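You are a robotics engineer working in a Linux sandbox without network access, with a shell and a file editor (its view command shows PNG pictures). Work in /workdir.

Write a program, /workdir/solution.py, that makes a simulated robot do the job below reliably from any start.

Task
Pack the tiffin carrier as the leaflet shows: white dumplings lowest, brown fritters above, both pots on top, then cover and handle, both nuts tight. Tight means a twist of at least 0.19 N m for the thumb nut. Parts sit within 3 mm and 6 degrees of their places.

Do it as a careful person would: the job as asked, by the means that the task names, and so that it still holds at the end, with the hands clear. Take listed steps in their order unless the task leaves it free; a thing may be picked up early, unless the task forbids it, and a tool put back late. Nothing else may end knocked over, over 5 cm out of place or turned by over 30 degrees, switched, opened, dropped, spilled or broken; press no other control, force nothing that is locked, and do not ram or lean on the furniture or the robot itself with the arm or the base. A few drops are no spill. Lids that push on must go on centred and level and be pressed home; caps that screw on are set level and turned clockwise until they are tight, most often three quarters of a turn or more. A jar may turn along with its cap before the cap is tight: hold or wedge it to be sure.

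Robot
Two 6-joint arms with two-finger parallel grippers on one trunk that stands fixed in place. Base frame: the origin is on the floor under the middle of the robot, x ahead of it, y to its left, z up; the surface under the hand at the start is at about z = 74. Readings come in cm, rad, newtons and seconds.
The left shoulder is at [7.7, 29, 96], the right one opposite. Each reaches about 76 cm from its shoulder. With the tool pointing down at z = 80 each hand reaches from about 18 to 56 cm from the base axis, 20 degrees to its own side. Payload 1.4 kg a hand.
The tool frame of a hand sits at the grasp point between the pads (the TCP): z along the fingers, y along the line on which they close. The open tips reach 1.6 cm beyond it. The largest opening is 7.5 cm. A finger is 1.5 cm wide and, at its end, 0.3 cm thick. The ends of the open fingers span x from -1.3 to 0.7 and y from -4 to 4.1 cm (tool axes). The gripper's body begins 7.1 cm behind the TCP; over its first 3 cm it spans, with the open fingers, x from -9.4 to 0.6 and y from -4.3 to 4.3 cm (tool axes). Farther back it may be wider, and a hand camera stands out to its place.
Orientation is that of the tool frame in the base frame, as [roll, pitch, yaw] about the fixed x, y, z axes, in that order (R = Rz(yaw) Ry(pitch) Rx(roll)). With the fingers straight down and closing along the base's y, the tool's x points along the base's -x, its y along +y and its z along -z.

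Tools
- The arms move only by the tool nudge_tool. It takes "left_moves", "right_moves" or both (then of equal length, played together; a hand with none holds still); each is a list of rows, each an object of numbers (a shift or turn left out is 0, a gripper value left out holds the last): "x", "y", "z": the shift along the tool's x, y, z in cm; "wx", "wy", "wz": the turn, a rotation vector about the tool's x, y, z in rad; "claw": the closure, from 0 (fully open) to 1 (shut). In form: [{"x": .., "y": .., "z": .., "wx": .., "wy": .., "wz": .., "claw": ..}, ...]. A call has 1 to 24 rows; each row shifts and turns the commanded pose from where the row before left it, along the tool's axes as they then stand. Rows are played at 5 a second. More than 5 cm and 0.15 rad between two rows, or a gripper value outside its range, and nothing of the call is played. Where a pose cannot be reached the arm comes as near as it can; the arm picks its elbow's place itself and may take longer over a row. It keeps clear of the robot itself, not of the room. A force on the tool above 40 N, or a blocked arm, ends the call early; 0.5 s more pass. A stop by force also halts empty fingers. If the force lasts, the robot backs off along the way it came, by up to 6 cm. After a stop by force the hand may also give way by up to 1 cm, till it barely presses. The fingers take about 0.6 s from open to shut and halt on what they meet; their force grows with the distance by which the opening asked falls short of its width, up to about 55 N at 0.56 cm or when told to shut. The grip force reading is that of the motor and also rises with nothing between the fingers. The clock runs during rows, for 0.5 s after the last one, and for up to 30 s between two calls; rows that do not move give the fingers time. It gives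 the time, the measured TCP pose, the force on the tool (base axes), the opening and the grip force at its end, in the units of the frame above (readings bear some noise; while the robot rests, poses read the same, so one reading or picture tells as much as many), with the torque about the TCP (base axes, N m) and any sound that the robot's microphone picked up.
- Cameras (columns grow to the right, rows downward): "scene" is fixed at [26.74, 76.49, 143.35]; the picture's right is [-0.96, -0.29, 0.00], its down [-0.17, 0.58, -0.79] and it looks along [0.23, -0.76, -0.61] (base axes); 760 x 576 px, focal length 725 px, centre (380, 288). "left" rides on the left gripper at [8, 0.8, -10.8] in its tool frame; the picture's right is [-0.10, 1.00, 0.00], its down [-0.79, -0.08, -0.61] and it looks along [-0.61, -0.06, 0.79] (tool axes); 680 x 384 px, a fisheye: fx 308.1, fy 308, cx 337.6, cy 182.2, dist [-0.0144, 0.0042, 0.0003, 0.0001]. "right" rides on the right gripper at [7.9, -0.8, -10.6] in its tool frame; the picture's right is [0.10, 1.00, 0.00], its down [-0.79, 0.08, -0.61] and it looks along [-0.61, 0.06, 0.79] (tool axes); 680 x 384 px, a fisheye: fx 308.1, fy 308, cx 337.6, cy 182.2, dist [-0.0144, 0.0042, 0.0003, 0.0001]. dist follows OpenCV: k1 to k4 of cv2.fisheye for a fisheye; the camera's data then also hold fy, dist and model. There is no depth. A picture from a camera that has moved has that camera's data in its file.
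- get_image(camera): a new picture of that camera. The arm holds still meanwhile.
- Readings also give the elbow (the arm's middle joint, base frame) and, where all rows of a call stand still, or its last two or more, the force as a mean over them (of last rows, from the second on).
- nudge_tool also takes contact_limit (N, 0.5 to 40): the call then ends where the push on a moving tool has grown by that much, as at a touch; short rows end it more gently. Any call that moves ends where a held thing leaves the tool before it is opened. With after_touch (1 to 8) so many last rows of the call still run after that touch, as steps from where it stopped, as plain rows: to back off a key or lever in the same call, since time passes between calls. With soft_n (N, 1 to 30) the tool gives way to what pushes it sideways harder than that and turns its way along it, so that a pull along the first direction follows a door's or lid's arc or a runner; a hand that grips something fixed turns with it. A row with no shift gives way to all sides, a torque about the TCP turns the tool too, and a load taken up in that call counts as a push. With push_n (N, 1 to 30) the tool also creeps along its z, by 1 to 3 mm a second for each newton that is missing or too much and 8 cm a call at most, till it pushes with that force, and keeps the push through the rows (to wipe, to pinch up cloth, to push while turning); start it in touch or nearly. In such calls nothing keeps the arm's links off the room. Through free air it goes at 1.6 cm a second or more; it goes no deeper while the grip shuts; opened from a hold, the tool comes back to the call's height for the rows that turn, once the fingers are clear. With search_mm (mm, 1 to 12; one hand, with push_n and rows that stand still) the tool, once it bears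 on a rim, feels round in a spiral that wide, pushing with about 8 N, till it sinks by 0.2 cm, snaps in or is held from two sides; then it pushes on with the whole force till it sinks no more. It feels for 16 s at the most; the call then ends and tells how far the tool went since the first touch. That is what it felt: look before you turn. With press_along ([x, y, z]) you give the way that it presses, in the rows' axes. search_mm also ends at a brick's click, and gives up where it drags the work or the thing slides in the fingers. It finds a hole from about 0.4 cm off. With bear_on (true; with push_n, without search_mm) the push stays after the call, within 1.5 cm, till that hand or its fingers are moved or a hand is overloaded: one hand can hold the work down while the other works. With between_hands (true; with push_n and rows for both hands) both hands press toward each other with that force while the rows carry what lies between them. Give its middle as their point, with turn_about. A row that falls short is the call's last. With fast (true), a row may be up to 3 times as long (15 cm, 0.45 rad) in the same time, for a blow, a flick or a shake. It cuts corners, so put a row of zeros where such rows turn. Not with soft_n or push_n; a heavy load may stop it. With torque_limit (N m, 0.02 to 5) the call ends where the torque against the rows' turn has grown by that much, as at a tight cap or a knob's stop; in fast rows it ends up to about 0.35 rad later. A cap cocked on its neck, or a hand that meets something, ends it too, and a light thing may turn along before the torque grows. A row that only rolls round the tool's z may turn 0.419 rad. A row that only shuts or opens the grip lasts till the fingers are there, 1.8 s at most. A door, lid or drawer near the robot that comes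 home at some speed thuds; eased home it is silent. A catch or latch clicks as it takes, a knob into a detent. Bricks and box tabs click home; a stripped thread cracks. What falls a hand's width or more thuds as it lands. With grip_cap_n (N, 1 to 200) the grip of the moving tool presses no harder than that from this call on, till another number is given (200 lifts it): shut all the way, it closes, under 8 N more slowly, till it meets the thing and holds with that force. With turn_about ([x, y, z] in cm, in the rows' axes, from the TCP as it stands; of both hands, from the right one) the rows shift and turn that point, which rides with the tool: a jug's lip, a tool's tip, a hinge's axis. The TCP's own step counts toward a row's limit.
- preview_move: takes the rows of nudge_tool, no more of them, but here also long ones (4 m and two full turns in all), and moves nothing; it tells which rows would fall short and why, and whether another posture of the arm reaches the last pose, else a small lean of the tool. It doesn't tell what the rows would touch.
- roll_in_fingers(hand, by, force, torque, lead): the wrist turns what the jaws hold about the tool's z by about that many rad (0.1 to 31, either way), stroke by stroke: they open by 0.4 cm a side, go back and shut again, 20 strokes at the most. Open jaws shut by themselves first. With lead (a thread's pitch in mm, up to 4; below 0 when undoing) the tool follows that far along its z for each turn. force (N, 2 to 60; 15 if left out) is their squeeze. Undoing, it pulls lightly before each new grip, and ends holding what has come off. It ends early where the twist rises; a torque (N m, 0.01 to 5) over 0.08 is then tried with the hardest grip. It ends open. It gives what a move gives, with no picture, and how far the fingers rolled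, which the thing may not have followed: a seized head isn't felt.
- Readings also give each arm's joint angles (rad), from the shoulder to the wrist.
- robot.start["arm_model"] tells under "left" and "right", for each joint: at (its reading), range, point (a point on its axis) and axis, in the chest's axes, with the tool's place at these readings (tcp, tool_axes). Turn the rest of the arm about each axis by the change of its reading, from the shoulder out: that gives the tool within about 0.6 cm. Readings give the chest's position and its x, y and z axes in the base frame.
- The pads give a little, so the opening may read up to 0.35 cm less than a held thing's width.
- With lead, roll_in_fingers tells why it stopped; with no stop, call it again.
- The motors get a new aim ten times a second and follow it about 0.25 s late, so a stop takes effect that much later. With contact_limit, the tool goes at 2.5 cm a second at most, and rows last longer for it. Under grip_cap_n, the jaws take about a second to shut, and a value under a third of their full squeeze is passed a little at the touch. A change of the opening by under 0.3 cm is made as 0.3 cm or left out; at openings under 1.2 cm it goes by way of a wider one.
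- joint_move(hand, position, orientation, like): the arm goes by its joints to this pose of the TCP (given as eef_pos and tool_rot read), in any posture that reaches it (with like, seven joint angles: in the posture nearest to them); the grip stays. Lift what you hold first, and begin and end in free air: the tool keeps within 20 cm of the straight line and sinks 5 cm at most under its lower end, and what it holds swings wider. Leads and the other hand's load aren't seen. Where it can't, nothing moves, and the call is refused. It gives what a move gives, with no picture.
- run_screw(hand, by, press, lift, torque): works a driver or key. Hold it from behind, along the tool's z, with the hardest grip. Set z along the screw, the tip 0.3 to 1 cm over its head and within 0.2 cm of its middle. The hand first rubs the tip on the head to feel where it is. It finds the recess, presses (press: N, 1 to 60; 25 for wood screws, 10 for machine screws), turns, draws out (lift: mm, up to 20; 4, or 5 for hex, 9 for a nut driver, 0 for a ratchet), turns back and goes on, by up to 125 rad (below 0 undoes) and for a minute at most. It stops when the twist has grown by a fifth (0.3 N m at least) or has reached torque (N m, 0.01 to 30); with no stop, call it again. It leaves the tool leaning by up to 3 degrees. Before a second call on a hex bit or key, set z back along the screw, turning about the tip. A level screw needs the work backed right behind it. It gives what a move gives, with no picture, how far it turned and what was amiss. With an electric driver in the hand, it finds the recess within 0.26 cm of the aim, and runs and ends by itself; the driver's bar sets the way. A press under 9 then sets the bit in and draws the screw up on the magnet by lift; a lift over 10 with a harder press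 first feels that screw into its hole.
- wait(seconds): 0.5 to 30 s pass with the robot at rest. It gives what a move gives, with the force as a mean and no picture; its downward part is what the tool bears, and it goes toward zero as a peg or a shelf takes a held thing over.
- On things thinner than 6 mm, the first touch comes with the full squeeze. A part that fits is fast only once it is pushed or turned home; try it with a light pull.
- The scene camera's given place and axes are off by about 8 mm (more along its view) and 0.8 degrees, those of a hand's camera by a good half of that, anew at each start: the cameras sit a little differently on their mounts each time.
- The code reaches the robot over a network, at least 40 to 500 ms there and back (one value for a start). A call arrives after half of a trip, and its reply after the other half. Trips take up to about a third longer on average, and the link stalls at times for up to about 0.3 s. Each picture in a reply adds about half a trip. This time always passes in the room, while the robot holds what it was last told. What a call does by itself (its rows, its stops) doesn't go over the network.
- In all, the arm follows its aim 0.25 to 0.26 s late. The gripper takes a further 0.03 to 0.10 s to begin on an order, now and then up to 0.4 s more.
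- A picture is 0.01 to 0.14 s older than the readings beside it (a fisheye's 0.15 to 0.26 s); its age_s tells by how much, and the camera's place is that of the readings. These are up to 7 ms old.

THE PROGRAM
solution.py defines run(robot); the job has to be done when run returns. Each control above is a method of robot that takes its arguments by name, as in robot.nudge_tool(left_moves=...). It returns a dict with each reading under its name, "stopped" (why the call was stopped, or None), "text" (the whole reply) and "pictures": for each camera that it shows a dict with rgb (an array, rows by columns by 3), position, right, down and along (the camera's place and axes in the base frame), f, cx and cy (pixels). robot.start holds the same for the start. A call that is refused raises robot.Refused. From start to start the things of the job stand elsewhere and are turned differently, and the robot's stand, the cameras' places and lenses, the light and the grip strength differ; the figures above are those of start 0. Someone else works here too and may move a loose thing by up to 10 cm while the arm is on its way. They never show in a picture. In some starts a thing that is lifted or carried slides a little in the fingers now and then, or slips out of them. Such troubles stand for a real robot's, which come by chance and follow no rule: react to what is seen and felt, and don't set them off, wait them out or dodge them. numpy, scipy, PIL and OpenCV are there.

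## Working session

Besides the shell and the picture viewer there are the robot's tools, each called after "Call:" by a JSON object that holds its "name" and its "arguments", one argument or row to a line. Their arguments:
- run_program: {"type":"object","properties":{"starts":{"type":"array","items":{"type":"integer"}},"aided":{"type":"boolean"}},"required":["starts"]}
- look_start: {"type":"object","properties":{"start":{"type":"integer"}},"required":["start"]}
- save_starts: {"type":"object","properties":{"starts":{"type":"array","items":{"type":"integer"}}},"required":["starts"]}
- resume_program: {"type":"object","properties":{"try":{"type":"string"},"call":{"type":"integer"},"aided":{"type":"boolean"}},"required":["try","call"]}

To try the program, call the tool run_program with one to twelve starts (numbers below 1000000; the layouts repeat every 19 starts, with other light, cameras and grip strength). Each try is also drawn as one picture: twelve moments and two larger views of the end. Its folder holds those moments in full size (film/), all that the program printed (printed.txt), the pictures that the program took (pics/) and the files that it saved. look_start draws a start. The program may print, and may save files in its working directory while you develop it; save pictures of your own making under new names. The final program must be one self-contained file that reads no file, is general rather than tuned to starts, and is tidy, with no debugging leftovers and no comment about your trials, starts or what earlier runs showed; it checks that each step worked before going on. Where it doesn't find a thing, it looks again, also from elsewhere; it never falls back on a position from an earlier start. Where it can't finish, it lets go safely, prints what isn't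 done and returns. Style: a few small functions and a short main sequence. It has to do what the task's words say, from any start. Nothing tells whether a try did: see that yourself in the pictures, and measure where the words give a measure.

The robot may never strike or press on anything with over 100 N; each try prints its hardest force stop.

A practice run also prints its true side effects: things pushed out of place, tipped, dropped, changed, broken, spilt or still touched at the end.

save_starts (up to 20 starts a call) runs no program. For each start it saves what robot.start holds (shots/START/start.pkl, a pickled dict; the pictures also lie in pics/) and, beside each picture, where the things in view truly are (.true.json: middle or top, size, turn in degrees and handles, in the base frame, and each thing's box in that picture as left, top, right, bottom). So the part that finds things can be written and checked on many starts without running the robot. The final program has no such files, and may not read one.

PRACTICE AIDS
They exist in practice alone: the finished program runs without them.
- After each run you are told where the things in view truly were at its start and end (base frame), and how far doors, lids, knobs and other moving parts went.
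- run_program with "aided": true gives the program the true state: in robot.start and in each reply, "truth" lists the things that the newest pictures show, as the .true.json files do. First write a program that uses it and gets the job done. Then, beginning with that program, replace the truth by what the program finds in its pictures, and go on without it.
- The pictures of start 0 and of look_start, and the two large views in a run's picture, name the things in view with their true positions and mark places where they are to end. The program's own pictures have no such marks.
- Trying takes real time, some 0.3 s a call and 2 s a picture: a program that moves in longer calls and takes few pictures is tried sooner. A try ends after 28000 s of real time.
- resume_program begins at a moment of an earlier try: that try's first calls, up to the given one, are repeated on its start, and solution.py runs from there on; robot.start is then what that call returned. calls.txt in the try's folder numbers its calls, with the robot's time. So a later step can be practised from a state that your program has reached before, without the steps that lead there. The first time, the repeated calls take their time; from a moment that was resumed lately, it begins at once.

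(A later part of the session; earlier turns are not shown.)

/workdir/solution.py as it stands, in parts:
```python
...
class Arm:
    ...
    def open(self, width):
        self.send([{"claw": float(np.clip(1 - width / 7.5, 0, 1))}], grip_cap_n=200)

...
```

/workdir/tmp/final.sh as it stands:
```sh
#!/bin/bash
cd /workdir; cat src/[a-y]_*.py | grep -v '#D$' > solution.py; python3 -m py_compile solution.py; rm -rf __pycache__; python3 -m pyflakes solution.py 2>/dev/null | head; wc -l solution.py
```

```bash
cd /workdir; grep -n "^def gape" -A6 src/e_plan.py; grep -n "^def hand_costs" -A28 src/e_plan.py; grep -n "RINGS =\|WELLS =" -A2 src/*.py; awk '/==== step 4/,/==== step 5/' runs/066_start87/out.txt | grep -v "^   seen" | sed 's/riceng[^ ]*//g; s/np.float64//g' | cut -c1-190 | head -70
```

```text
234:def gape(part):
235-    """How far the fingers open to take a thing."""
236-    kind = part.kind
237-    return kind.width + (2.4 if kind.lugged else 1.0 if isinstance(part.holder, Thing) else 1.8)
238-
239-
240-def alike(kind, cost):
218:def hand_costs(scene, arm, part, T, grips, opening, rises=(0, 4)):
219-    """The cost of grips on a part at T, with the other things round it."""
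220-    hands, obstacles = T @ grips, scene.obstacles(part)
221-    cost = reach_costs(scene, arm, hands, opening, rises) + 1 + grips[..., 2, 2]
222-    near, own = obstacles[norm(obstacles - T[:3, 3]) < 27], apply(T, part.kind.cloud)
223-    within = np.argwhere(np.isfinite(cost))
224-    for k in range(0, len(within), 40):
225-        k = tuple(within[k:k + 40].T)
226-        room = np.min([hand_room(arm, pose(UP * rise) @ hands[k], near, opening) for rise in rises]
227-                      + [hand_room(arm, hands[k], own)], 0)
228-        cost[k] += np.where(room > 0.05, 0.25 / np.maximum(room, 0.05), np.inf)
229-    if part.kind in WELLS:
230-        cost[abs(grips[..., 1, 3]) < 2.8] = np.inf      # not at the lugs
231-    return cost
232-
233-
234-def gape(part):
235-    """How far the fingers open to take a thing."""
236-    kind = part.kind
237-    return kind.width + (2.4 if kind.lugged else 1.0 if isinstance(part.holder, Thing) else 1.8)
238-
239-
240-def alike(kind, cost):
241-    """For each grip, the least cost among the grips that are the same on this thing."""
242-    return np.minimum(cost, np.roll(cost, 36, 0)) if kind.lugged else np.broadcast_to(cost.min(0), cost.shape)
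243-
244-
245-def best(cost):
246-    return np.unravel_index(cost.argmin(), cost.shape)
src/e_plan.py:81:WELLS = {FOUR: np.array([(x, y, 0.35) for x in (-2.47, 2.47) for y in (-2.47, 2.47)]),
src/e_plan.py-82-         TWO: np.array([(-3.35, 0, 0.35), (3.35, 0, 0.35)])}
src/e_plan.py:83:RINGS = {FOUR: 2.15, TWO: 2.75}     # the radius of their wells
src/e_plan.py-84-UPRIGHT = np.eye(4)
src/e_plan.py-85-FALLEN = pose(1.6 * UP, rot([np.radians(100), 0, 0]))   # how the handle lies on its side
==== step 4 done, call 663 t 970.8 cpu 157 wall 1107
   wells [5.24 1.21 3.86 1.21]
  fill [] 0
  bring fritter [ 43.9  -26.11  74.76] right 5.6 [69  8] [0.8 inf] [0.1 5.2] meet inf
snap 669 978.6 pick r [ 41.9 -25.5  82.6] 5.0 unnier[43.6,-17.3,76.4]y-83t0 unnier[43.6,-26.4,76.4]y76t0
   refit fritter [ 43.65 -25.92  74.76] by [-0.26  0.18  0.   -0.   -0.    0.  ] 0.82
snap 681 991.0 check_hold r [ 43.4 -25.8  80.9] 3.22 unnier[43.6,-17.3,76.4]y-83t0 unnier[43.6,-26.3,80.2]y75t0
   nest 2.5 0.8
snap 688 1001.6 check_hold r [ 63.4 -13.1  88.8] 3.22 tiffer[65.2,-15.5,82.5]y-89t0 fourer[65.1,-15.5,81.7]y91t0 unnier[63.2,-13.0,88.0]y141t0
   refit four-well tier [ 65.93 -15.04  79.38] by [ 0.15 -0.16 -0.21 -0.99  0.21 -0.02] 0.64
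   lowered [0.01 0.06 0.95] [ 0.3  0.   0.1 -0.1 -0.1  0. ]
snap 701 1015.5 gaze r [ 57.5 -16.3  91.6] 7.51
   refit four-well tier [ 65.55 -15.12  79.38] by [ 0.22 -0.54  0.    0.07 -0.04 -0.08] 0.8
   inside [-2.64 -2.05  0.35] 0.0 0.74 [0.24 0.59 0.62 0.8 ]
  fill [(1.5)] 1
  bring fritter [ 43.84 -17.    74.75] right 4.3 [13  6] [0.4 inf] [0.3 3.8] meet inf
snap 707 1023.8 pick r [ 43.2 -18.3  83. ] 5.0 unnier[43.0,-12.0,76.4]y-3t0 unnier[43.6,-17.3,76.4]y-83t0
   refit fritter [ 43.72 -17.18  74.82] by [-0.12 -0.18  0.07  0.   -0.    0.  ] 0.88
snap 718 1035.2 check_hold r [ 43.3 -17.4  80.8] 3.22 unnier[43.0,-12.0,76.4]y-3t0 unnier[43.3,-17.3,80.1]y-85t1
   nest 1.7 0.8
snap 725 1045.4 check_hold r [ 63.3 -17.6  88.5] 3.22 tiffer[65.2,-15.5,82.5]y-89t0 fourer[65.1,-15.5,81.7]y91t0 unnier[63.0,-17.8,87.7]y-114t1 unnier[63.1,-12.9,81.4]y141t0
   refit four-well tier [ 65.77 -15.15  79.45] by [ 0.26 -0.32  0.08 -0.12 -0.13  0.05] 0.76
   lowered [ 0.03 -0.02  0.87] [ 0.   0.7 -0.3 -0.1  0.1  0. ]
snap 741 1061.4 gaze r [ 57.4 -16.4  91.6] 7.51
   refit four-well tier [ 65.54 -15.17  79.38] by [ 0.28 -0.55 -0.08 -0.02 -0.04 -0.12] 0.8
   inside [ 2.48 -2.31  0.35] 0.0 0.73 [0.21 0.6  0.16 0.77]
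   inside [-2.64 -2.06  0.35] 0.0 0.72 [0.21 0.6  0.16 0.77]
  fill [(0.53), (1.49)] 2
  bring fritter [ 43.21 -11.74  74.74] right 1.7 [ 0 10] [0.2 inf] [0.1 1.2] meet inf
snap 746 1067.5 pick r [ 40.9 -11.8  82. ] 5.0 unnier[42.1,-4.6,76.4]y-83t0 unnier[43.0,-12.0,76.4]y-3t0
   refit fritter [ 43.07 -11.59  74.69] by [-0.14  0.15 -0.05 -0.   -0.    0.  ] 0.75
snap 757 1078.1 check_hold r [ 42.4 -11.7  80.6] 3.26 unnier[42.1,-4.6,76.4]y-83t0 unnier[42.8,-12.1,80.1]y-3t1
   nest 1.0 0.05
snap 763 1088.4 check_hold r [ 67.8 -17.   88.2] 3.26 tiffer[65.2,-15.5,82.5]y-89t0 fourer[65.1,-15.5,81.7]y91t0 unnier[68.0,-17.6,87.7]y-17t1 unnier[62.9,-18.1,81.4]y-114t0 unnier[63.1,-12.
   refit four-well tier [ 65.88 -14.99  79.37] by [ 0.1  -0.21 -0.09 -0.9  -0.58  0.61] 0.68
   lowered [-0.01  0.05  0.05] [-0.3 -0.   0.6 -0.1 -0.5 -0.1]
snap 776 1103.3 gaze r [ 57.6 -16.2  91.6] 7.51
   refit four-well tier [ 65.56 -15.22  79.38] by [ 0.32 -0.53  0.02  0.04 -0.04 -0.2 ] 0.79
   inside [-2.63 -2.07  0.35] 0.0 0.73 [0.17 0.67 0.17 0.21]
   inside [ 2.48 -2.23  0.35] 0.0 0.68 [0.17 0.67 0.17 0.21]
   inside [2.28 2.83 0.35] 0.0 0.68 [0.17 0.67 0.17 0.21]
  fill [(1.44), (0.8), (1.34)] 2
  bring fritter [ 68.95 -17.12  79.72] right 2.2 [17 10] [inf inf] [1.  1.2] meet inf
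snap 781 1109.0 pick r [ 66.7 -17.   87.6] 4.22 tiffer[65.2,-15.5,82.5]y-89t0 fourer[65.2,-15.6,81.7]y91t0  fourer[65.3,-15.6,77.1]y-89t0 unnier[68.1,-17.8,81.4]y-17t0 unnier[62.9,-18.1,81.4
   refit four-well tier [ 65.77 -14.95  79.34] by [ 0.06 -0.32 -0.03 -0.98 -0.58  0.46] 0.55
snap 795 1122.7 check_hold r [ 67.8 -16.9  85.3] 3.03 tiffer[65.2,-15.5,82.5]y-89t0 fourer[65.2,-15.6,81.7]y91t0     fourer[65.3,-15.6,77.1]y-89t0 unnier[67.8,-17.4,84.7]y-24t1 unnier[62.9,-
   nest 1.0 0.05
snap 799 1126.4 check_hold r [ 67.6 -17.3  87.6] 3.03 tiffer[65.2,-15.5,82.5]y-89t0 fourer[65.2,-15.6,81.7]y91t0  fourer[65.3,-15.6,77.1]y-89t0 unnier[67.6,-17.9,87.0]y-35t0 unnier[62.9,-18.
   refit four-well tier [ 65.63 -15.05  79.38] by [ 0.1  -0.14  0.04  0.82  0.54 -0.78] 0.91
   lowered [-0.01 -0.09 -0.03] [ 0.   0.4  0.2 -0.6 -0.1  0. ]
snap 813 1142.4 gaze r [ 57.4 -16.1  91.4] 7.51
   refit four-well tier [ 65.64 -15.13  79.37] by [ 0.24 -0.45 -0.01  0.   -0.15  0.37] 0.85
   inside [-2.62 -2.06  0.35] 0.0 0.73 [0.24 0.63 0.14 0.33]
   inside [ 2.51 -2.3   0.35] 0.0 0.73 [0.24 0.63 0.14 0.33]
   inside [2.38 2.15 0.35] 0.0 0.62 [0.24 0.63 0.14 0.33]
  fill [(1.45), (0.6), (1.11)] 2
  bring fritter [ 68.27 -17.23  79.73] right 2.2 [15 10] [inf inf] [1.  1.2] meet inf
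snap 820 1152.5 pick r [ 66.1 -16.6  87.6] 4.22 tiffer[65.2,-15.5,82.5]y-89t0 fourer[65.2,-15.5,81.7]y91t0 fourer[65.3,-15.6,77.1]y-89t0 unnier[67.5,-17.8,81.4]y-31t0 unnier[63.0,-18.1,81.4]
   refit four-well tier [ 65.89 -14.96  79.32] by [ 0.07 -0.19 -0.06 -0.95 -0.58  0.67] 0.6
snap 832 1164.0 check_hold r [ 67.4 -17.   85.3] 3.15 tiffer[65.2,-15.5,82.5]y-89t0 fourer[65.1,-15.6,81.7]y91t0     fourer[65.3,-15.6,77.1]y-89t0 unnier[67.5,-17.4,84.6]y-32t1 unnier[62.9,-
   nest 1.1 0.05
snap 836 1167.5 check_hold r [ 67.7 -17.1  87.4] 3.15 tiffer[65.2,-15.5,82.5]y-89t0 fourer[65.1,-15.6,81.7]y91t0  fourer[65.3,-15.6,77.1]y-89t0 unnier[67.8,-17.5,86.8]y-28t0 unnier[62.9,-18.
   refit four-well tier [ 65.82 -15.05  79.38] by [ 0.09 -0.07  0.05 -0.04  0.11  0.03] 0.6
   lowered [0.12 0.09 0.01] [ 0.   0.4 -0.4  0.6 -0.   0.1]
snap 851 1184.0 gaze r [ 57.5 -16.1  91.6] 7.44
   refit four-well tier [ 65.75 -15.07  79.37] by [ 0.18 -0.34 -0.01  0.07 -0.07 -0.29] 0.86
   inside [2.42 2.65 0.35] 0.0 0.72 [0.27 0.66 0.15 0.23]
   inside [-2.64 -2.07  0.35] 0.0 0.72 [0.27 0.66 0.15 0.23]
   inside [ 2.41 -2.26  0.35] 0.0 0.65 [0.27 0.66 0.15 0.23]
  fill [(0.61), (1.44), (0.73)] 3
```

```bash
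cd /workdir; bash tmp/final.sh; cp -r src old/src068; cat src/a_geometry.py | grep -v '#D$'
```

```text
2125 solution.py
"""Packs the three-tier tiffin carrier. Lengths are in cm, in the robot's base frame."""
from collections import Counter
from contextlib import suppress
from functools import reduce
from itertools import product

import cv2
import numpy as np
from scipy.spatial import cKDTree
from scipy.spatial.transform import Rotation

UP = np.array([0.0, 0.0, 1.0])
ROD = 8.4                       # from the carrier's middle to each rod
BAR = np.array([0, 0, 4.77])    # the middle of the handle's bar


# ---------------------------------------------------------------- geometry

def rot(v):
    return cv2.Rodrigues(np.asarray(v, float))[0]


def rotvec(R):
    return Rotation.from_matrix(R).as_rotvec()


def norm(v):
    return np.linalg.norm(v, axis=-1)


def unit(v):
    return np.asarray(v, float) / (norm(v)[..., None] + 1e-12)


def pose(p=(0, 0, 0), R=np.eye(3)):
    T = np.eye(4)
    T[:3, :3], T[:3, 3] = R, p
    return T


def inv(T):
    return pose(-T[:3, :3].T @ T[:3, 3], T[:3, :3].T)


def apply(T, p):
    return np.asarray(p, float) @ T[:3, :3].T + T[:3, 3]


def step(x):
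    """The pose that a shift and a rotation vector stand for."""
    return pose(x[:3], rot(x[3:]))


def twist(T):
    return np.r_[T[:3, 3], rotvec(T[:3, :3])]


def moved(T, shift):
    return pose(shift) @ T


def squared_up(M):
    u, _, vt = np.linalg.svd(M)
    return u @ vt


def yawed(degrees):
    return rot(UP * np.radians(degrees))


def toward(degrees):
    return yawed(degrees)[:, 0]


def bearing(v):
    return np.degrees(np.arctan2(v[1], v[0]))


def wrap(degrees, period=360):
    return (degrees + period / 2) % period - period / 2


def tilt(T):
    return np.degrees(np.arccos(np.clip(T[2, 2], -1, 1)))


def aim(heading, lean, roll=0.0):
    """Tool axes: the fingers lean from straight down toward a heading and are then rolled."""
    return yawed(heading) @ rot([0, -np.radians(lean), 0]) @ np.diag([-1.0, 1, -1]) @ yawed(roll)


class Chain:
    """An arm's kinematics, with the errors that lie between its motors and its hand."""

    JOINTS = [0, 1, 3, 4, 5, 6]
    FLEX = np.radians([0.04, 0.04, 0.04, 0.4, 0.4, 0.4])    # per N m
    PLAY = np.radians(0.1)
    STIFFNESS = np.array([80, 80, 80, 10, 10, 10.0])        # of the motors, N m per rad
    STRETCHED = np.radians(30)                              # the least bend of the elbow
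    TIP = np.array([0.03, 0.05, -0.2])                      # the pads' middle in the tool frame

    def __init__(self, start, side):
        model = start["arm_model"][side]
        chest = pose(start["chest position"], squared_up(np.array(start["chest axes"]).T))
        self.at = np.array(model["at"])[self.JOINTS]
        self.limits = np.array(model["range"])[self.JOINTS]
        self.points = apply(chest, np.array(model["point"])[self.JOINTS])
        self.axes = unit(np.array(model["axis"])[self.JOINTS] @ chest[:3, :3].T)
        self.home = chest @ pose(model["tcp"], squared_up(np.array(model["tool_axes"]).T))
        self.base = self.points[0]
        self.camera = inv(read_pose(start, side)) @ camera_pose(start["pictures"][side])
        self.errors = np.zeros(15)      # joint offsets, shift of the base, camera mount
        self.level = np.eye(4)          # sets the arm's own frame upright on the table
        self.white = np.full(3, 200.0)  # the colour of paper in its camera
        self.mass, self.centre = 0.0, np.zeros(3)   # of the load: kg, and its place in the tool frame

    def links(self, q):
        """The tool's pose, and a point on each joint's axis and its direction."""
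        R, t, points, axes = np.eye(3), np.zeros(3), [], []
        for p, a, angle in zip(self.points, self.axes, q - self.at):
            points.append(R @ p + t)
            axes.append(R @ a)
            R = R @ rot(a * angle)
            t = points[-1] - R @ p
        return pose(t, R) @ self.home, np.array(points), np.array(axes)

    def fk(self, q):
        return self.links(q)[0]

    def limbs(self, q):
        """Points along the forearm and the wrist."""
        T, points, _ = self.links(q)
        return np.linspace(points[2:], np.r_[points[3:], [apply(T, [-4.4, 0, -12])]], 5).reshape(-1, 3)

    def ik(self, T, q=None):
        """The motor angles at which the tool reads T, or None."""
        if q is None:
            swing = np.radians(bearing(T[:3, 3] - self.base)) * self.axes[0][2]
            q = np.array([swing, 0.7, 1.2, 0.5, 1.57, 0.0])
        weight = np.array([1, 1, 1, 20, 20, 20.0])
        for _ in range(30):
            now, points, axes = self.links(q)
            miss = weight * np.r_[T[:3, 3] - now[:3, 3], rotvec(T[:3, :3] @ now[:3, :3].T)]
            if np.abs(miss).max() < 0.003:
                return q
            J = np.c_[np.cross(axes, now[:3, 3] - points), axes].T * weight[:, None]
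            change = np.linalg.solve(J.T @ J + 0.05 * np.eye(6), J.T @ miss)
            q = np.clip(q + change / max(1, np.abs(change).max() / 0.5), *self.limits.T)
        return None

    @staticmethod
    def torque(links, mass, place, last=5):
        """The torque of a weight on each joint."""
        return -0.0981 * mass * (np.cross(place - links[1], UP) * links[2]).sum(1) * (np.arange(6) <= last)

    def sag(self, q):
        """How far the arm's weight and its load bend each joint beyond its motor."""
        T, points, _ = links = self.links(q)
        weights = [(1.2, points[1:3].mean(0), 1), (1.0, points[2:4].mean(0), 2), (0.5, points[4], 3),
                   (0.9, apply(T, [-4, 0, -12])), (self.mass, apply(T, self.centre))]
        torque = sum(self.torque(links, *weight) for weight in weights)
        return self.FLEX * torque + self.PLAY * np.tanh(torque / 0.02)

    def droop(self, q, mass=None):
        """How far the load, or another mass in its place, turns each motor from its command."""
        links = self.links(q)
        return self.torque(links, self.mass if mass is None else mass, apply(links[0], self.centre)) / self.STIFFNESS

    def flange(self, bent):
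        return self.level @ moved(self.fk(bent + self.errors[:6]), self.errors[6:9])

    def hand(self, bent):
        """The true pose of the grasp point at these link angles."""
        return self.flange(bent) @ pose(Chain.TIP)

    def eye(self, bent):
        """The true pose of the hand's camera, and how it follows the joints and the errors."""
        T, points, axes = self.links(bent + self.errors[:6])
        T = T @ self.camera @ step(self.errors[9:])
        R = T[:3, :3]
        joints = np.c_[np.cross(axes, T[:3, 3] - points) @ R, axes @ R].T
        return self.level @ moved(T, self.errors[6:9]), np.c_[joints, np.r_[R.T, np.zeros((3, 3))], np.eye(6)]

    def motors(self, T, near=None):
        """The motor angles that bring the true grasp point to T, or None."""
        q = self.ik(moved(inv(self.level) @ T @ pose(-Chain.TIP), -self.errors[6:9]),
                    None if near is None else near + self.errors[:6])
        if q is None:
            return None
        q = q - self.errors[:6]
        q = q - self.sag(q)
        return q if q[2] > self.STRETCHED and np.all((q > self.limits[:, 0]) & (q < self.limits[:, 1])) else None


def read_pose(reply, side):
    return pose(reply[side + "_eef_pos"], Rotation.from_euler("xyz", reply[side + "_tool_rot"]).as_matrix())


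def camera_pose(picture):
    return pose(picture["position"], squared_up(np.array([picture[k] for k in ("right", "down", "along")]).T))


class View:
    """A picture of a hand's fisheye camera, and where it was taken from."""

    def __init__(self, picture, chain, bent, opening):
        self.rgb, self.chain, self.bent, self.opening = picture["rgb"], chain, bent, opening
        self.f, self.centre, self.k = picture["f"], np.array([picture["cx"], picture["cy"]]), picture["dist"]
        self.slack = np.zeros(6)
        self.update()
        self.mask = self.clear()
        lab = cv2.cvtColor(cv2.GaussianBlur(self.rgb.astype(np.float32) / 255, (0, 0), 0.6), cv2.COLOR_RGB2Lab)
        self.tones = np.dstack([lab[..., 0], 1.5 * cv2.GaussianBlur(lab[..., 1:], (0, 0), 0.6)])

    def update(self):
        self.T, self.jacobian = self.chain.eye(self.bent + self.slack)
        self.hand = self.chain.hand(self.bent + self.slack)

    def bend(self, angle):
        k, s = self.k, angle * angle
        return angle * (1 + s * (k[0] + s * (k[1] + s * (k[2] + s * k[3]))))

    def lens(self, p):
        r = np.hypot(p[..., 0], p[..., 1]) + 1e-9
        return self.centre + p[..., :2] * (self.f * self.bend(np.arctan2(r, p[..., 2])) / r)[..., None]

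    def pixel(self, p):
        return self.lens(apply(inv(self.T), p))

    def clear(self):
        """Mask of the pixels that show the room, not the hand."""
        mask = np.zeros(self.rgb.shape[:2], np.uint8)
        cv2.circle(mask, tuple(self.centre.round().astype(int)), int(1.07 * self.f), 1, -1)
        y = self.opening / 2
        solids = [[(0.7, s * (y - 0.1), 1.7), (0.7, s * (y + 0.4), 1.7), (-0.6, s * (y - 0.1), 1.7),
                   (0.7, s * (y + 2.3), -3.6), (0.7, s * (y + 2.3), -8), (-8, s * (y - 0.1), -8)] for s in (1, -1)]
        solids.append([(x, y, z) for x in (0.7, -2) for y in (-4.6, 0, 4.6) for z in (-4.8, -12)])
        for solid in solids:
            corners = self.pixel(apply(self.hand, solid))
            cv2.fillConvexPoly(mask, cv2.convexHull(corners.round().astype(np.int32)), 0)
        return mask
```

```bash
cd /workdir; cat src/b_edges.py | grep -v '#D$' | head -196; sed -n '1,87p;116,217p;247,300p' src/e_plan.py | grep -v '#D$'
```

```text
# ---------------------------------------------------------------- outlines of the things
# An outline has one row a point: place, tangent, and the sign of its edge (0: either way).

def ring(r, z, at=(0, 0), n=48, arc=(0, 360), sign=0):
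    a = np.radians(arc[0] + (np.arange(n) + 0.5) / n * (arc[1] - arc[0]))
    out = np.c_[np.cos(a), np.sin(a), 0 * a]
    return np.c_[[*at, z] + r * out, np.cross(UP, out), np.full(n, sign)]


def stroke(a, b, n=4, sign=0):
    a, b = np.array(a, float), np.array(b, float)
    return np.c_[a + (np.arange(n)[:, None] + 0.5) / n * (b - a), np.tile(unit(b - a), (n, 1)), np.full(n, sign)]


def facing(outline, eye, slope=0.0):
    """The part of a level outline whose outer side, rising inward by a slope, is turned to the eye."""
    normal = np.cross(outline[:, 3:6], UP) + slope * UP
    return outline[(normal * unit(eye - outline[:, :3])).sum(1) > 0.05]


def flanks(a, b, r, eye, n=4, sign=0):
    """The two edges of a round bar."""
    lines = np.r_[stroke(a, b, n, sign), stroke(b, a, n, sign)]
    sight = np.cross(lines[:, 3:6], eye - lines[:, :3])
    slant = np.minimum(r / norm(sight), 1)[:, None]
    lines[:, :3] += r * (np.sqrt(1 - slant ** 2) * unit(sight) + slant * unit(np.cross(sight, lines[:, 3:6])))
    return lines


def placed(T, shape, eye):
    """The outline of a thing that stands at T."""
    o = shape(apply(inv(T), eye))
    return np.c_[apply(T, o[:, :3]), o[:, 3:6] @ T[:3, :3].T, o[:, 6]]


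def both(outline):
    """An outline, and the same turned half round."""
    return np.r_[outline, outline * [-1, -1, 1, -1, -1, 1, 1]]


def in_sight(points, eye, r, low, high, hollow=False):
    """Which points a cylinder round the z axis does not hide; one may look into a hollow one from above."""
    d = eye - points
    a, b, c = (d[:, :2] ** 2).sum(1), (points[:, :2] * d[:, :2]).sum(1), (points[:, :2] ** 2).sum(1) - r * r
    root = np.sqrt(np.maximum(b * b - a * c, 0))
    t = np.clip(np.array([-b - root, -b + root]) / a, 0, 1)
    z = (points[:, 2] + t * d[:, 2])[int(hollow):]
    return (t[0] == t[1]) | (z.max(0) < low) | (z.min(0) > high)


def past(outline, eye, *cylinder):
    return outline[in_sight(outline[:, :3], eye, *cylinder)]


def lugs(z, half=1.1, end=9.52, corner=1.0):
    x = end - corner
    return both(np.r_[stroke([7.2, -half, z], [x, -half, z]), stroke([x, half, z], [7.2, half, z]),
                      ring(corner, z, (x, corner - half), 4, (-90, 0)), ring(corner, z, (x, half - corner), 4, (0, 90)),
                      stroke([end, -0.4, z], [end, 0.4, z], 2)])


def eyelets(top, low, eye):
    return np.r_[lugs(top), facing(lugs(low), eye), both(ring(0.38, top, (ROD, 0), 12))]


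def clipped(outline):
    """A disc's edge without the stretches where its lugs join it."""
    return outline[abs(outline[:, 1]) > 1.5]


def tier_outline(eye):
    return np.r_[ring(6.76, 4.55, n=72), facing(ring(7.08, 4.36, n=72), eye, 1), facing(ring(7, 0.05, n=72), eye),
                 flanks([0, 0, 0.4], [0, 0, 4.2], 6.99, eye, 6), past(eyelets(3.72, 3.33, eye), eye, 7.05, 0, 4.55)]


def rods_outline(eye):
    return np.concatenate([flanks([x, 0, low], [x, 0, high], r, eye, n)
                           for x in (ROD, -ROD) for low, high, r, n in ((1, 15.6, 0.26, 36), (15.8, 16.7, 0.2, 4))])


def carrier_outline(eye):
    return np.r_[clipped(ring(7.06, 0.6, n=72)), lugs(0.6, 1.27, 9.52, 0.8), rods_outline(eye)]


def cover_outline(eye):
    return np.r_[clipped(ring(7, 0.56, n=72)), facing(clipped(ring(7.03, 0.08, n=72)), eye), eyelets(0.4, 0, eye),
                 ring(1.035, 2.35, n=16), facing(ring(1.035, 1.28, n=16), eye), flanks([0, 0, 1.4], [0, 0, 2.2], 1.05, eye, 2)]


def handle_outline(eye):
    def feet(z):
        corners = [(6.8, 1.15), (6.8, 1.6), (3.6, 1.6), (3.6, -1.6), (6.8, -1.6), (6.8, -1.15)]
        return both(np.concatenate([stroke([*a, z], [*b, z], n) for a, b, n in zip(corners, corners[1:], (2, 5, 6, 5, 2))]))
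    bow = [(4.57, 0.6), (4.38, 2.1), (4.19, 3.6), (3.93, 4.46), (3.1, 4.74)]
    bows = [flanks([s * a, 0, b], [s * c, 0, d], 0.38, eye, 3) for (a, b), (c, d) in zip(bow, bow[1:]) for s in (1, -1)]
    end = ring(0.74, 2.6 * np.sign(eye[0]), (BAR[2], 0), 12)[:, [2, 1, 0, 5, 4, 3, 6]]
    above, below = np.array([eye[2] - 0.46, -eye[2]]) > 0.2 * norm(eye[:2])
    faces = [o if whole else facing(o, eye) for o, whole in ((lugs(0.46), above), (feet(0.41), above),
                                                             (lugs(0), below), (feet(0), below))]
    o = np.concatenate([both(ring(0.38, 0.46 * above, (ROD, 0), 12 * (above | below))), *faces, *bows])
    o = o[in_sight(np.roll(o[:, :3] - BAR, -1, 1), np.roll(eye - BAR, -1), 0.8, -2.6, 2.6)]
    return np.r_[o, end, flanks(BAR - [2.6, 0, 0], BAR + [2.6, 0, 0], 0.775, eye, 10)]


def drum(r, low, high, eye, n=32):
    ends = [ring(r, z, n=n) if open_to_view else facing(ring(r, z, n=n), eye)
            for z, open_to_view in ((high, eye[2] > high), (low, eye[2] < low))]
    return np.concatenate(ends + [flanks([0, 0, low], [0, 0, high], r, eye, 2)])


def pot_outline(eye):
    return np.r_[drum(2.44, 2.7, 3.57, eye), facing(ring(2.35, 0.1, n=16), eye), flanks([0, 0, 0.2], [0, 0, 2.4], 2.35, eye)]


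def nut_outline(eye):
    """Seen nearly edge on, its faces give no edges of their own."""
    above, below = np.array([eye[2] - 1.7, 0.58 - eye[2]]) > 0.2 * norm(eye[:2])
    top, middle, bottom = (ring(r, z, n=n) if whole else facing(ring(r, z, n=n), eye)
                           for r, z, n, whole in ((1.31, 1.7, 32, above), (1.31, 0.58, 32, below), (0.785, 0, 20, below)))
    inner = np.r_[bottom, flanks([0, 0, 0.03], [0, 0, 0.48], 0.785, eye, 5), ring(0.28, 1.71 * above, n=8 * (above | below))]
    return np.r_[top, middle, flanks([0, 0, 0.58], [0, 0, 1.7], 1.31, eye, 3), past(inner, eye, 1.31, 0.58, 1.7)]


def ball_outline(eye):
    sight = eye - [0, 0, 1.65]
    slant = 1.77 / norm(sight)
    R = Rotation.align_vectors([sight], [UP])[0].as_matrix()
    o = ring(1.77 * np.sqrt(1 - slant ** 2), 1.77 * slant, n=40)
    return np.c_[o[:, :3] @ R.T + [0, 0, 1.65], o[:, 3:6] @ R.T, o[:, 6]]


# ---------------------------------------------------------------- fitting outlines to edges

def sample(image, pixel):
    flat = pixel.reshape(-1, pixel.shape[-2], 2).astype(np.float32)
    return cv2.remap(image, flat, None, cv2.INTER_LINEAR).reshape(pixel.shape[:-1] + image.shape[2:])


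def edges(view, points, tangents, signs, reach):
    """For points of an outline: pixel, normal, offset of the best edge along it, and its strength.

    A sign of +1 asks for an edge that is brighter on the outline's left side, seen from the camera."""
    at = view.pixel(points)
    along = unit(view.pixel(points + 0.01 * tangents) - at)
    normal = np.c_[along[:, 1], -along[:, 0]]
    steps = np.arange(-reach - 1, reach + 1.01, 0.5)
    line = at[:, None] + steps[:, None] * normal[:, None]
    profile = sum(sample(view.tones, line + k * along[:, None]) for k in (-1, 0, 1)) / 3
    slope = profile[:, 2:] - profile[:, :-2]
    power = np.where(signs[:, None] == 0, norm(slope), np.maximum(0, slope[..., 0] * signs[:, None]))
    middle, offsets = power[:, 1:-1], steps[2:-2]
    peaks = (middle >= power[:, :-2]) & (middle >= power[:, 2:])
    best = (peaks * np.sqrt(middle) * np.exp(-(offsets / reach) ** 2)).argmax(1)
    a, b, c = (power[np.arange(len(at)), best + k] for k in (0, 1, 2))
    offset = offsets[best] + 0.5 * np.clip((a - c) / (2 * (a - 2 * b + c) - 1e-6), -0.5, 0.5)
    return at, normal, offset, b * peaks[np.arange(len(at)), best]


def trace(shape, T, view, reach):
    """Offsets of the edges near an outline at T, their strengths, and how they follow the pose."""
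    o = shape(apply(inv(T), view.T[:3, 3]))
    if not len(o):
        return np.zeros(0), np.zeros(0), np.zeros((0, 6))
    points = apply(T, o[:, :3])
    at, normal, offset, strength = edges(view, points, o[:, 3:6] @ T[:3, :3].T, o[:, 6], reach)
    slope = np.stack([((view.pixel(points + 1e-3 * e) - at) * normal).sum(1) / 1e-3 for e in T[:3, :3].T], 1)
    shown = sample(view.mask, at[None])[0] == 1
    return offset[shown], strength[shown], np.c_[slope, np.cross(o[:, :3], slope)][shown]


def leeway(shifts, turns):
    """How far a pose may lie from a guess: along its axes in cm, and about them in degrees. Each column is a motion."""
    return np.diag(np.r_[np.ones(3) * shifts, np.ones(3) * np.radians(turns)])


def hinge(point, axis, degrees):
    """The motion of turning about an axis through a point."""
    return np.radians(degrees) * np.r_[np.cross(point, axis), axis]


def fit(shape, guess, views, spread, reaches=(8, 5, 3, 2, 2), start=None):
    """The pose near a guess that lays an outline on the views' edges, and the share of it that finds one."""
    T, prior = guess if start is None else start, np.linalg.inv(spread @ spread.T)
    for reach in reaches:
        offset, strength, J = map(np.concatenate, zip(*(trace(shape, T, view, reach) for view in views)))
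        x, away = np.zeros(6), twist(inv(guess) @ T)
        for _ in range(6):
            weight = np.clip(strength / 4 - 0.3, 0, 1) / (1 + ((offset - J @ x) / (0.3 * reach)) ** 2) * 4 / reach ** 2
            x = np.linalg.solve(J.T @ (J * weight[:, None]) + prior, J.T @ (weight * offset) - prior @ away)
        T = T @ step(x)
    return T, ((abs(offset - J @ x) < 1) & (strength > 2.5)).sum() / max(len(offset), 20)


def search(shape, guess, views, spread, enough=0.75, tries=16, reaches=(12, 8, 5, 3, 2, 2)):


# ---------------------------------------------------------------- the things and how to hold them

TABLE, TRAY, BOARD = 74.0, 74.8, 75.2   # heights of their tops
CELL = 0.25
GRID = np.float32(np.dstack(np.meshgrid(np.arange(16, 86, CELL), np.arange(-72, 52, CELL), indexing="ij")))
TIPS, LUG = 16.95, 15.85                # heights over the carrier's foot: the rods' tips, the handle's lugs
TURNS = np.array([pose(R=yawed(a)) for a in range(0, 360, 5)])
LEANS = range(12, 53, 4)
CORNER = np.array([0.6, 0, 1.6])        # the lowest corner of a leaning finger, in the tool frame


def round_grip(low, lean):
    """A grip across an upright cylinder, with the fingers down to a height."""
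    return pose([max(lean - 30, 0) / 100, 0, low], aim(0, lean)) @ pose(-CORNER)


def round_grips(low, leans=LEANS):
    return TURNS[:, None] @ np.array([round_grip(low, lean) for lean in leans])


def disc_grips(height, leans):
    """Grips across a disc that may lie any way."""
    return TURNS[:, None] @ np.array([pose(height * UP, aim(0, lean)) @ pose([-0.2, 0, -1]) for lean in leans])


def pot_grips():
    """Grips across the lid: from above, and from those sides from which only a fallen pot is taken."""
    return np.concatenate([round_grips(2.4, range(0, 85, 4)), disc_grips(3.0, [*range(-140, -43, 8), *range(92, 141, 8)])], 1)


def wall_grips():
    return TURNS[:, None] @ np.array([pose([6.88, 0, 2.5 + max(lean - 44, 0) / 22], aim(side, lean)) @ pose(-CORNER)
                                      for side in (-90, 90) for lean in range(24, 69, 4)])


def bar_grips():
    """Grips across the handle's bar, near that end of it which the camera is over; shallow ones for a fallen handle."""
    def grip(z, back=0):
        y = unit(np.cross(z, [1, 0, 0]))
        return pose(BAR + [1.5, 0, 0] - back * unit(z * [0, 1, 1]), np.c_[np.cross(y, z), y, z]) @ pose([0.6, 0, -0.3])
    standing = [grip(aim(heading, lean)[:, 2]) for heading in range(0, 360, 5) for lean in LEANS]
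    fallen = [grip(rot([np.radians(side * roll), 0, 0]) @ aim(180, lean)[:, 2], 1.77 * toward(43 - lean)[0] - 0.55)
              for side in (1, -1) for roll in range(74, 127, 3) for lean in range(-12, 49, 12)]
    half = np.reshape(standing + fallen, (36, -1, 4, 4))
    return np.r_[half, TURNS[36] @ half]


class Kind:
    """What all things of one sort have in common."""

    def __init__(self, name, count, outline, size, leans=(), mass=0, grips=None, width=0, force=200, under=None, spot=None):
        self.name, self.count, self.outline = name, count, outline
        self.radius, self.height = size
        self.leans = leans          # how far it may be found tilted
        self.mass, self.grips, self.width, self.force = mass, grips, width, force
        self.under, self.lugged = under, under is not None      # the height of its lugs' underside
        self.soft = outline is ball_outline
        self.spot = spot            # seen from above: height, and bounds of log(red/green) and log(green/blue)
        eyes = [[0, 1, 99.0]] + [60 * toward(a) + [0, 0, 5] for a in (0, 90, 180, 270)]
        cloud = np.concatenate([outline(np.array(eye))[:, :3] for eye in eyes])
        self.cloud = cloud[np.unique((cloud / 0.35).round(), axis=0, return_index=True)[1]]


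CARRIER = Kind("carrier", 1, carrier_outline, (7, 0.6), under=0)
FOUR = Kind("four-well tier", 2, tier_outline, (7, 4.55), (10,), 0.2, wall_grips(), 0.2, under=3.33)
TWO = Kind("two-well tier", 1, tier_outline, (7, 4.55), (10,), 0.2, wall_grips(), 0.2, under=3.33)
COVER = Kind("cover", 1, cover_outline, (7, 0.6), (10,), 0.1, round_grips(1.35, range(12, 65, 4)), 2.1, under=0)
HANDLE = Kind("handle", 1, handle_outline, (3, 5.5), (12, 24, 100), 0.08, bar_grips(), 1.45, under=0)
DUMPLING = Kind("dumpling", 4, ball_outline, (1.75, 3.3), (), 0.02, round_grips(0.85), 3.2,
                spot=(1.3, (-0.02, 0.03), (0.08, 0.14)))
FRITTER = Kind("fritter", 4, ball_outline, (1.75, 3.3), (), 0.02, round_grips(0.85), 3.2,
               spot=(1.3, (0.36, 0.38), (0.6, 0.75)))
POT = Kind("pot", 2, pot_outline, (2.4, 3.6), (28, 90), 0.05, pot_grips(), 4.85, 30,
           spot=(3.2, (0.5, -0.15), (1.5, 0.2)))
NUT = Kind("nut", 2, nut_outline, (1.3, 1.7), (45, 90, 180), 0.02, disc_grips(1.12, range(-176, 181, 4)), 2.55,
           spot=(0.7, (0.04, 0.42), (0.36, 1.8)))


WELLS = {FOUR: np.array([(x, y, 0.35) for x in (-2.47, 2.47) for y in (-2.47, 2.47)]),
         TWO: np.array([(-3.35, 0, 0.35), (3.35, 0, 0.35)])}
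RINGS = {FOUR: 2.15, TWO: 2.75}     # the radius of their wells
UPRIGHT = np.eye(4)
FALLEN = pose(1.6 * UP, rot([np.radians(100), 0, 0]))   # how the handle lies on its side


class Scene:
    """The two arms and the things of the job."""

    def __init__(self, robot):
        self.arms = self.left, self.right = Arm(robot, "left"), Arm(robot, "right")
        self.things, self.carrier, self.leaflet = [], None, np.zeros((0, 3))
        self.doubts = {}    # things that were seen too poorly to be counted, and how well
        self.floor = np.full(GRID.shape[:2], BOARD)
        self.aside = 0      # how far aside of their usual places the hands look about

    def other(self, arm):
        return self.left if arm is self.right else self.right

    def on(self, holder, *kinds):
        return [t for t in self.things if t.holder is holder and (t.kind in kinds or not kinds)]

    def held(self, arm):
        return next(iter(self.on(arm)), None)

    def stack(self):
        """The carrier and the parts on its rods, from below."""
        return [self.carrier] + sorted(self.on(self.carrier, FOUR, TWO, COVER, HANDLE), key=lambda t: t.T[2, 3])

    def missing(self, kind):
        return kind.count - sum(t.kind is kind for t in self.things)

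    def is_new(self, thing):
        """Whether a thing is one of those still missing, and not a known one seen anew."""
        return self.missing(thing.kind) and all(norm(t.middle - thing.middle) > 1.4 * min(t.kind.radius, thing.kind.radius)
                                                for t in self.things if t.kind.lugged == thing.kind.lugged)

    def obstacles(self, but=None):
        return np.concatenate([self.leaflet] + [t.cloud for t in self.things if t is not but])

    def ground(self, points):
        cells = np.clip((points[..., :2] - GRID[0, 0]) / CELL + 0.5, 0, np.array(self.floor.shape) - 1).astype(int)
        return self.floor[cells[..., 0], cells[..., 1]]


# ---------------------------------------------------------------- choosing grips

HAND = np.array([(x, y, z) for x in np.linspace(-9.4, 0.6, 5) for y in (-4.5, 0, 4.5) for z in range(-22, -6, 3)]
                + [(x * (2.8 - z), y, z) for x in (0, -0.65) for y in (-2, 2) for z in (-4, -1.5, 1.5)]
                + [(8.5 + x, y, -11.5 + z) for x in (-1.3, 1.3) for y in (-1.8, 1.8) for z in (-1.3, 1.3)])


def strain(arm, T):
    """The cost of tool poses: it grows toward the arm's limits and is infinite beyond them."""
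    chain, camera, heel = arm.chain, T @ [8, 0, -11, 1], T @ HEEL
    stand = np.maximum((23 - camera[..., 0]) * (camera[..., 2] < 95), 21 - heel[..., 0]).clip(0) / 3
    balked = sum(3.0 * (norm(heel - place) < 7) for place in arm.balks)
    T = inv(chain.level) @ T
    z = T[..., :3, 2]
    wrist = (T @ [-4.4, 0, -16.5, 1])[..., :3] - chain.base - chain.errors[6:9]
    out = unit(wrist * [1, 1, 0])
    side = np.cross(UP, out)
    ahead = unit(np.cross(z, side))
    down = np.cross(side, ahead)
    fourth = wrist - 7.37 * down - 2.0 * out - 4.1 * UP
    span = norm(fourth)
    forearm = np.arctan2(fourth[..., 2], (fourth * out).sum(-1)) - np.arccos(np.clip((span - 62 / span) / 50.4, 0, 1))
    pitch = np.degrees(forearm - np.arctan2(down[..., 2], (down * out).sum(-1))) - 13.7
    roll = np.degrees(np.arccos(np.clip(-(T[..., :3, 0] * ahead).sum(-1), -1, 1)))
    yaw = np.degrees(np.arcsin(np.clip((z * side).sum(-1), -1, 1)))
    loads = np.array([np.maximum(span - 42, 0) / 8.7, np.maximum(30 - span, 0) / 12,
                      pitch / 82, yaw / 68, roll / 110, stand]) ** 4
    return np.where(loads.max(0) < 1, loads.sum(0) + balked, np.inf)


def hand_room(arm, T, points, opening=None):
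    """The least distance of points from the hand at T; without an opening the fingers don't count."""
    local = np.float32((points - T[..., None, :3, 3]) @ T[..., :3, :3])
    x, y, z = local[..., 0], abs(local[..., 1]), local[..., 2]
    lens = apply(arm.chain.camera @ step(arm.chain.errors[9:]), [0, 0, -1])
    body = reduce(np.maximum, [x - 0.6, -9.4 - x, y - 4.5, z + 7.1, -22 - z])
    bracket = reduce(np.maximum, [x - 7.5, -x, y - 2, z + 11.8, -16 - z])
    room = reduce(np.minimum, [body, bracket, norm(local - lens) - 1.9])
    if opening is not None:
        thick = np.interp(z, [-7.1, -3.4, -0.9, 1.6], [2.4, 1.75, 0.7, 0.3])
        room = np.minimum(room, reduce(np.maximum, [z - 1.6, -7.1 - z, x - 0.6, 0.84 * (0.646 * z - 1.81 - x),
                                                    opening / 2 - y, y - opening / 2 - thick]))
    return room.min(-1, initial=9)


def clearance(scene, T, opening):
    """How far the hand at T stays above the table, the boards and the tray."""
    fingers = [(x, opening / 2 + y, z) for y in (-0.6, 0.4) for z in (1.6, 0.3, -1.2) for x in (0.6, 0.646 * z - 1.81)]
    camera = ring(1.75, 1.9, (8.6, -11.5), 12)[:, [0, 2, 1]]
    half = np.r_[fingers, camera, list(product((-9.4, 0.6), [4.5], (-7.1, -22)))]
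    points = np.r_[half, half * [1, -1, 1]] @ np.swapaxes(T[..., :3, :3], -1, -2) + T[..., None, :3, 3]
    return (points[..., 2] - scene.ground(points)).min(-1)


def reach_costs(scene, arm, hands, opening, rises=(0, 4)):
    """The cost of poses for a hand that comes and leaves from above; it may stay a little high of them."""
    cost = sum(strain(arm, pose(UP * rise) @ hands) for rise in rises) / len(rises)
    within = np.isfinite(cost)
    lack = np.maximum(0.2 - clearance(scene, hands[within], opening), 0)
    cost[within] += np.where(lack < 0.55, 2 * lack, np.inf)
    return cost




def hover(hand):
    """Where a hand stands to look at a thing before it takes it."""
    return moved(hand @ pose([0, 0, -2]), 4 * UP)


def elbow_room(scene, *hands):
    """The least distance between one arm's limbs and the other's hand, with the hands at these poses."""
    angles = [arm.chain.motors(T) for arm, T in zip(scene.arms, hands)]
    if any(q is None for q in angles):
        return -np.inf
    limbs = [arm.chain.limbs(q) for arm, q in zip(scene.arms, angles)]
    return min(cKDTree(points).query(apply(T, HAND))[0].min() for points, T in zip(limbs, hands[::-1]))


def meeting(scene, kind, give, take):
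    """The cost, both hands' grips, and the place in the air for passing a tier from the left to the right."""
    grips = kind.grips.reshape(-1, 4, 4)
    give, take = give.ravel(), take.ravel()
    lefts, rights = (np.argsort(cost)[:min(120, np.isfinite(cost).sum())] for cost in (give, take))
    if not len(lefts) or not len(rights):
        return [np.inf]
    away = {(x, y, 83): norm(scene.carrier.T[:2, 3] - (x, y)) for x in (30, 34, 38, 42) for y in (-16, -8, 0, 8, 16)}
    places = np.array([pose(spot) @ turn for spot in away if away[spot] > 22 for turn in TURNS[::2]])
    hands = [places @ grips[k, None] for k in (lefts, rights)]
    left, right = (np.float32(strain(arm, T) + np.where((T @ [0, 0, -20, 1])[..., 1] * side > 8, 0, np.inf))
                   for arm, T, side in zip(scene.arms, hands, (1, -1)))
    room = np.array([hand_room(scene.left, grips[lefts], np.r_[apply(H, HAND), apply(hover(H), HAND)], 2) for H in grips[rights]])
    pairs = np.where(room > 4, 2 / np.maximum(room - 3, 1), np.inf).T + give[lefts, None] + take[rights]
    options, way = [], [np.inf]
    for k in range(len(places)):
        cost = pairs + left[:, k, None] + right[:, k]
        options.append((cost.min(), grips[lefts[best(cost)[0]]], grips[rights[best(cost)[1]]], places[k]))
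    for cost, one, two, place in sorted(options, key=lambda option: option[0])[:120]:
        if cost < way[0]:
            cost += 0.4 * max(9 - elbow_room(scene, place @ one, hover(place @ two)), 0)
            way = min(way, [cost, one, two, place], key=lambda option: option[0])
    return way


def free_spots(scene, part):
    """Flat and free places on the boards and the tray that both arms reach well, or one of them."""
    lugged, floor, square = part.kind.lugged, scene.floor, np.ones((29, 29))
    flat = ((cv2.erode(floor, square) == cv2.dilate(floor, square)) & (floor > (TRAY if lugged else TABLE)))[::4, ::4]
    spots = np.dstack([GRID, floor])[::4, ::4][flat]
    spots = spots[cKDTree(scene.obstacles(part)[:, :2]).query(spots[:, :2])[0] > (8.2 if lugged else 6.5)]
    chosen = []
    for arms, count in (scene.arms, 6), ([scene.left], 9), ([scene.right], 12):
        for spot in sorted(spots, key=lambda p: max(abs(norm((p - arm.chain.base)[:2]) - 42) for arm in arms)):
            if len(chosen) < count and all(norm(spot - other) > 5 for other in chosen):
                chosen.append(spot)
    return chosen
```

```bash
cd /workdir; grep -n "sign" solution.py | grep -v "np.sign"; grep -n ", 6\]\|\[:, 6\]\|3:6\|, 6\]\]" solution.py | cut -c1-170; python3 - <<'E'
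import ast,re
s=open('solution.py').read(); t=ast.parse(s)
names=set()
for n in ast.walk(t):
    if isinstance(n,(ast.FunctionDef,ast.ClassDef)): names.add(n.name)
for n in t.body:
    if isinstance(n,ast.Assign):
        for x in ast.walk(n.targets[0]):
            if isinstance(x,ast.Name): names.add(x.id)
print([n for n in names if len(re.findall(r'\b'+n+r'\b',s))<2], max(map(len,s.split('\n'))), re.findall(r'\n{4,}',s).__len__())
print([a for a in set(re.findall(r'self\.(\w+)',s)) if len(re.findall(r'\.'+a+r'\b',s))<2])
E
grep -n "print(" solution.py; python3 -m pyflakes --version
```

```text
245:# An outline has one row a point: place, tangent, and the sign of its edge (0: either way).
247:def ring(r, z, at=(0, 0), n=48, arc=(0, 360), sign=0):
250:    return np.c_[[*at, z] + r * out, np.cross(UP, out), np.full(n, sign)]
253:def stroke(a, b, n=4, sign=0):
255:    return np.c_[a + (np.arange(n)[:, None] + 0.5) / n * (b - a), np.tile(unit(b - a), (n, 1)), np.full(n, sign)]
264:def flanks(a, b, r, eye, n=4, sign=0):
266:    lines = np.r_[stroke(a, b, n, sign), stroke(b, a, n, sign)]
382:def edges(view, points, tangents, signs, reach):
385:    A sign of +1 asks for an edge that is brighter on the outline's left side, seen from the camera."""
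393:    power = np.where(signs[:, None] == 0, norm(slope), np.maximum(0, slope[..., 0] * signs[:, None]))
95:    JOINTS = [0, 1, 3, 4, 5, 6]
260:    normal = np.cross(outline[:, 3:6], UP) + slope * UP
267:    sight = np.cross(lines[:, 3:6], eye - lines[:, :3])
269:    lines[:, :3] += r * (np.sqrt(1 - slant ** 2) * unit(sight) + slant * unit(np.cross(sight, lines[:, 3:6])))
276:    return np.c_[apply(T, o[:, :3]), o[:, 3:6] @ T[:3, :3].T, o[:, 6]]
339:    end = ring(0.74, 2.6 * np.sign(eye[0]), (BAR[2], 0), 12)[:, [2, 1, 0, 5, 4, 3, 6]]
372:    return np.c_[o[:, :3] @ R.T + [0, 0, 1.65], o[:, 3:6] @ R.T, o[:, 6]]
408:    at, normal, offset, strength = edges(view, points, o[:, 3:6] @ T[:3, :3].T, o[:, 6], reach)
1073:        angle, kernel = 2 * np.radians(bearing(o[:, 3:6].T) + yaw + 90), np.zeros((81, 81, 2), np.float32)
[] 130 0
['FLEX', 'STRETCHED', 'SLACK', 'link', 'features', 'flange', 'STIFFNESS', 'bend', 'distances', 'ERRORS', 'misses']
2110:            print(f"Trouble with {name}: {trouble}.")
2125:    print("Not done: " + ", ".join(step[0] for step in steps) + "." if steps else "The carrier is packed.")
python3.13: No module named pyflakes
```

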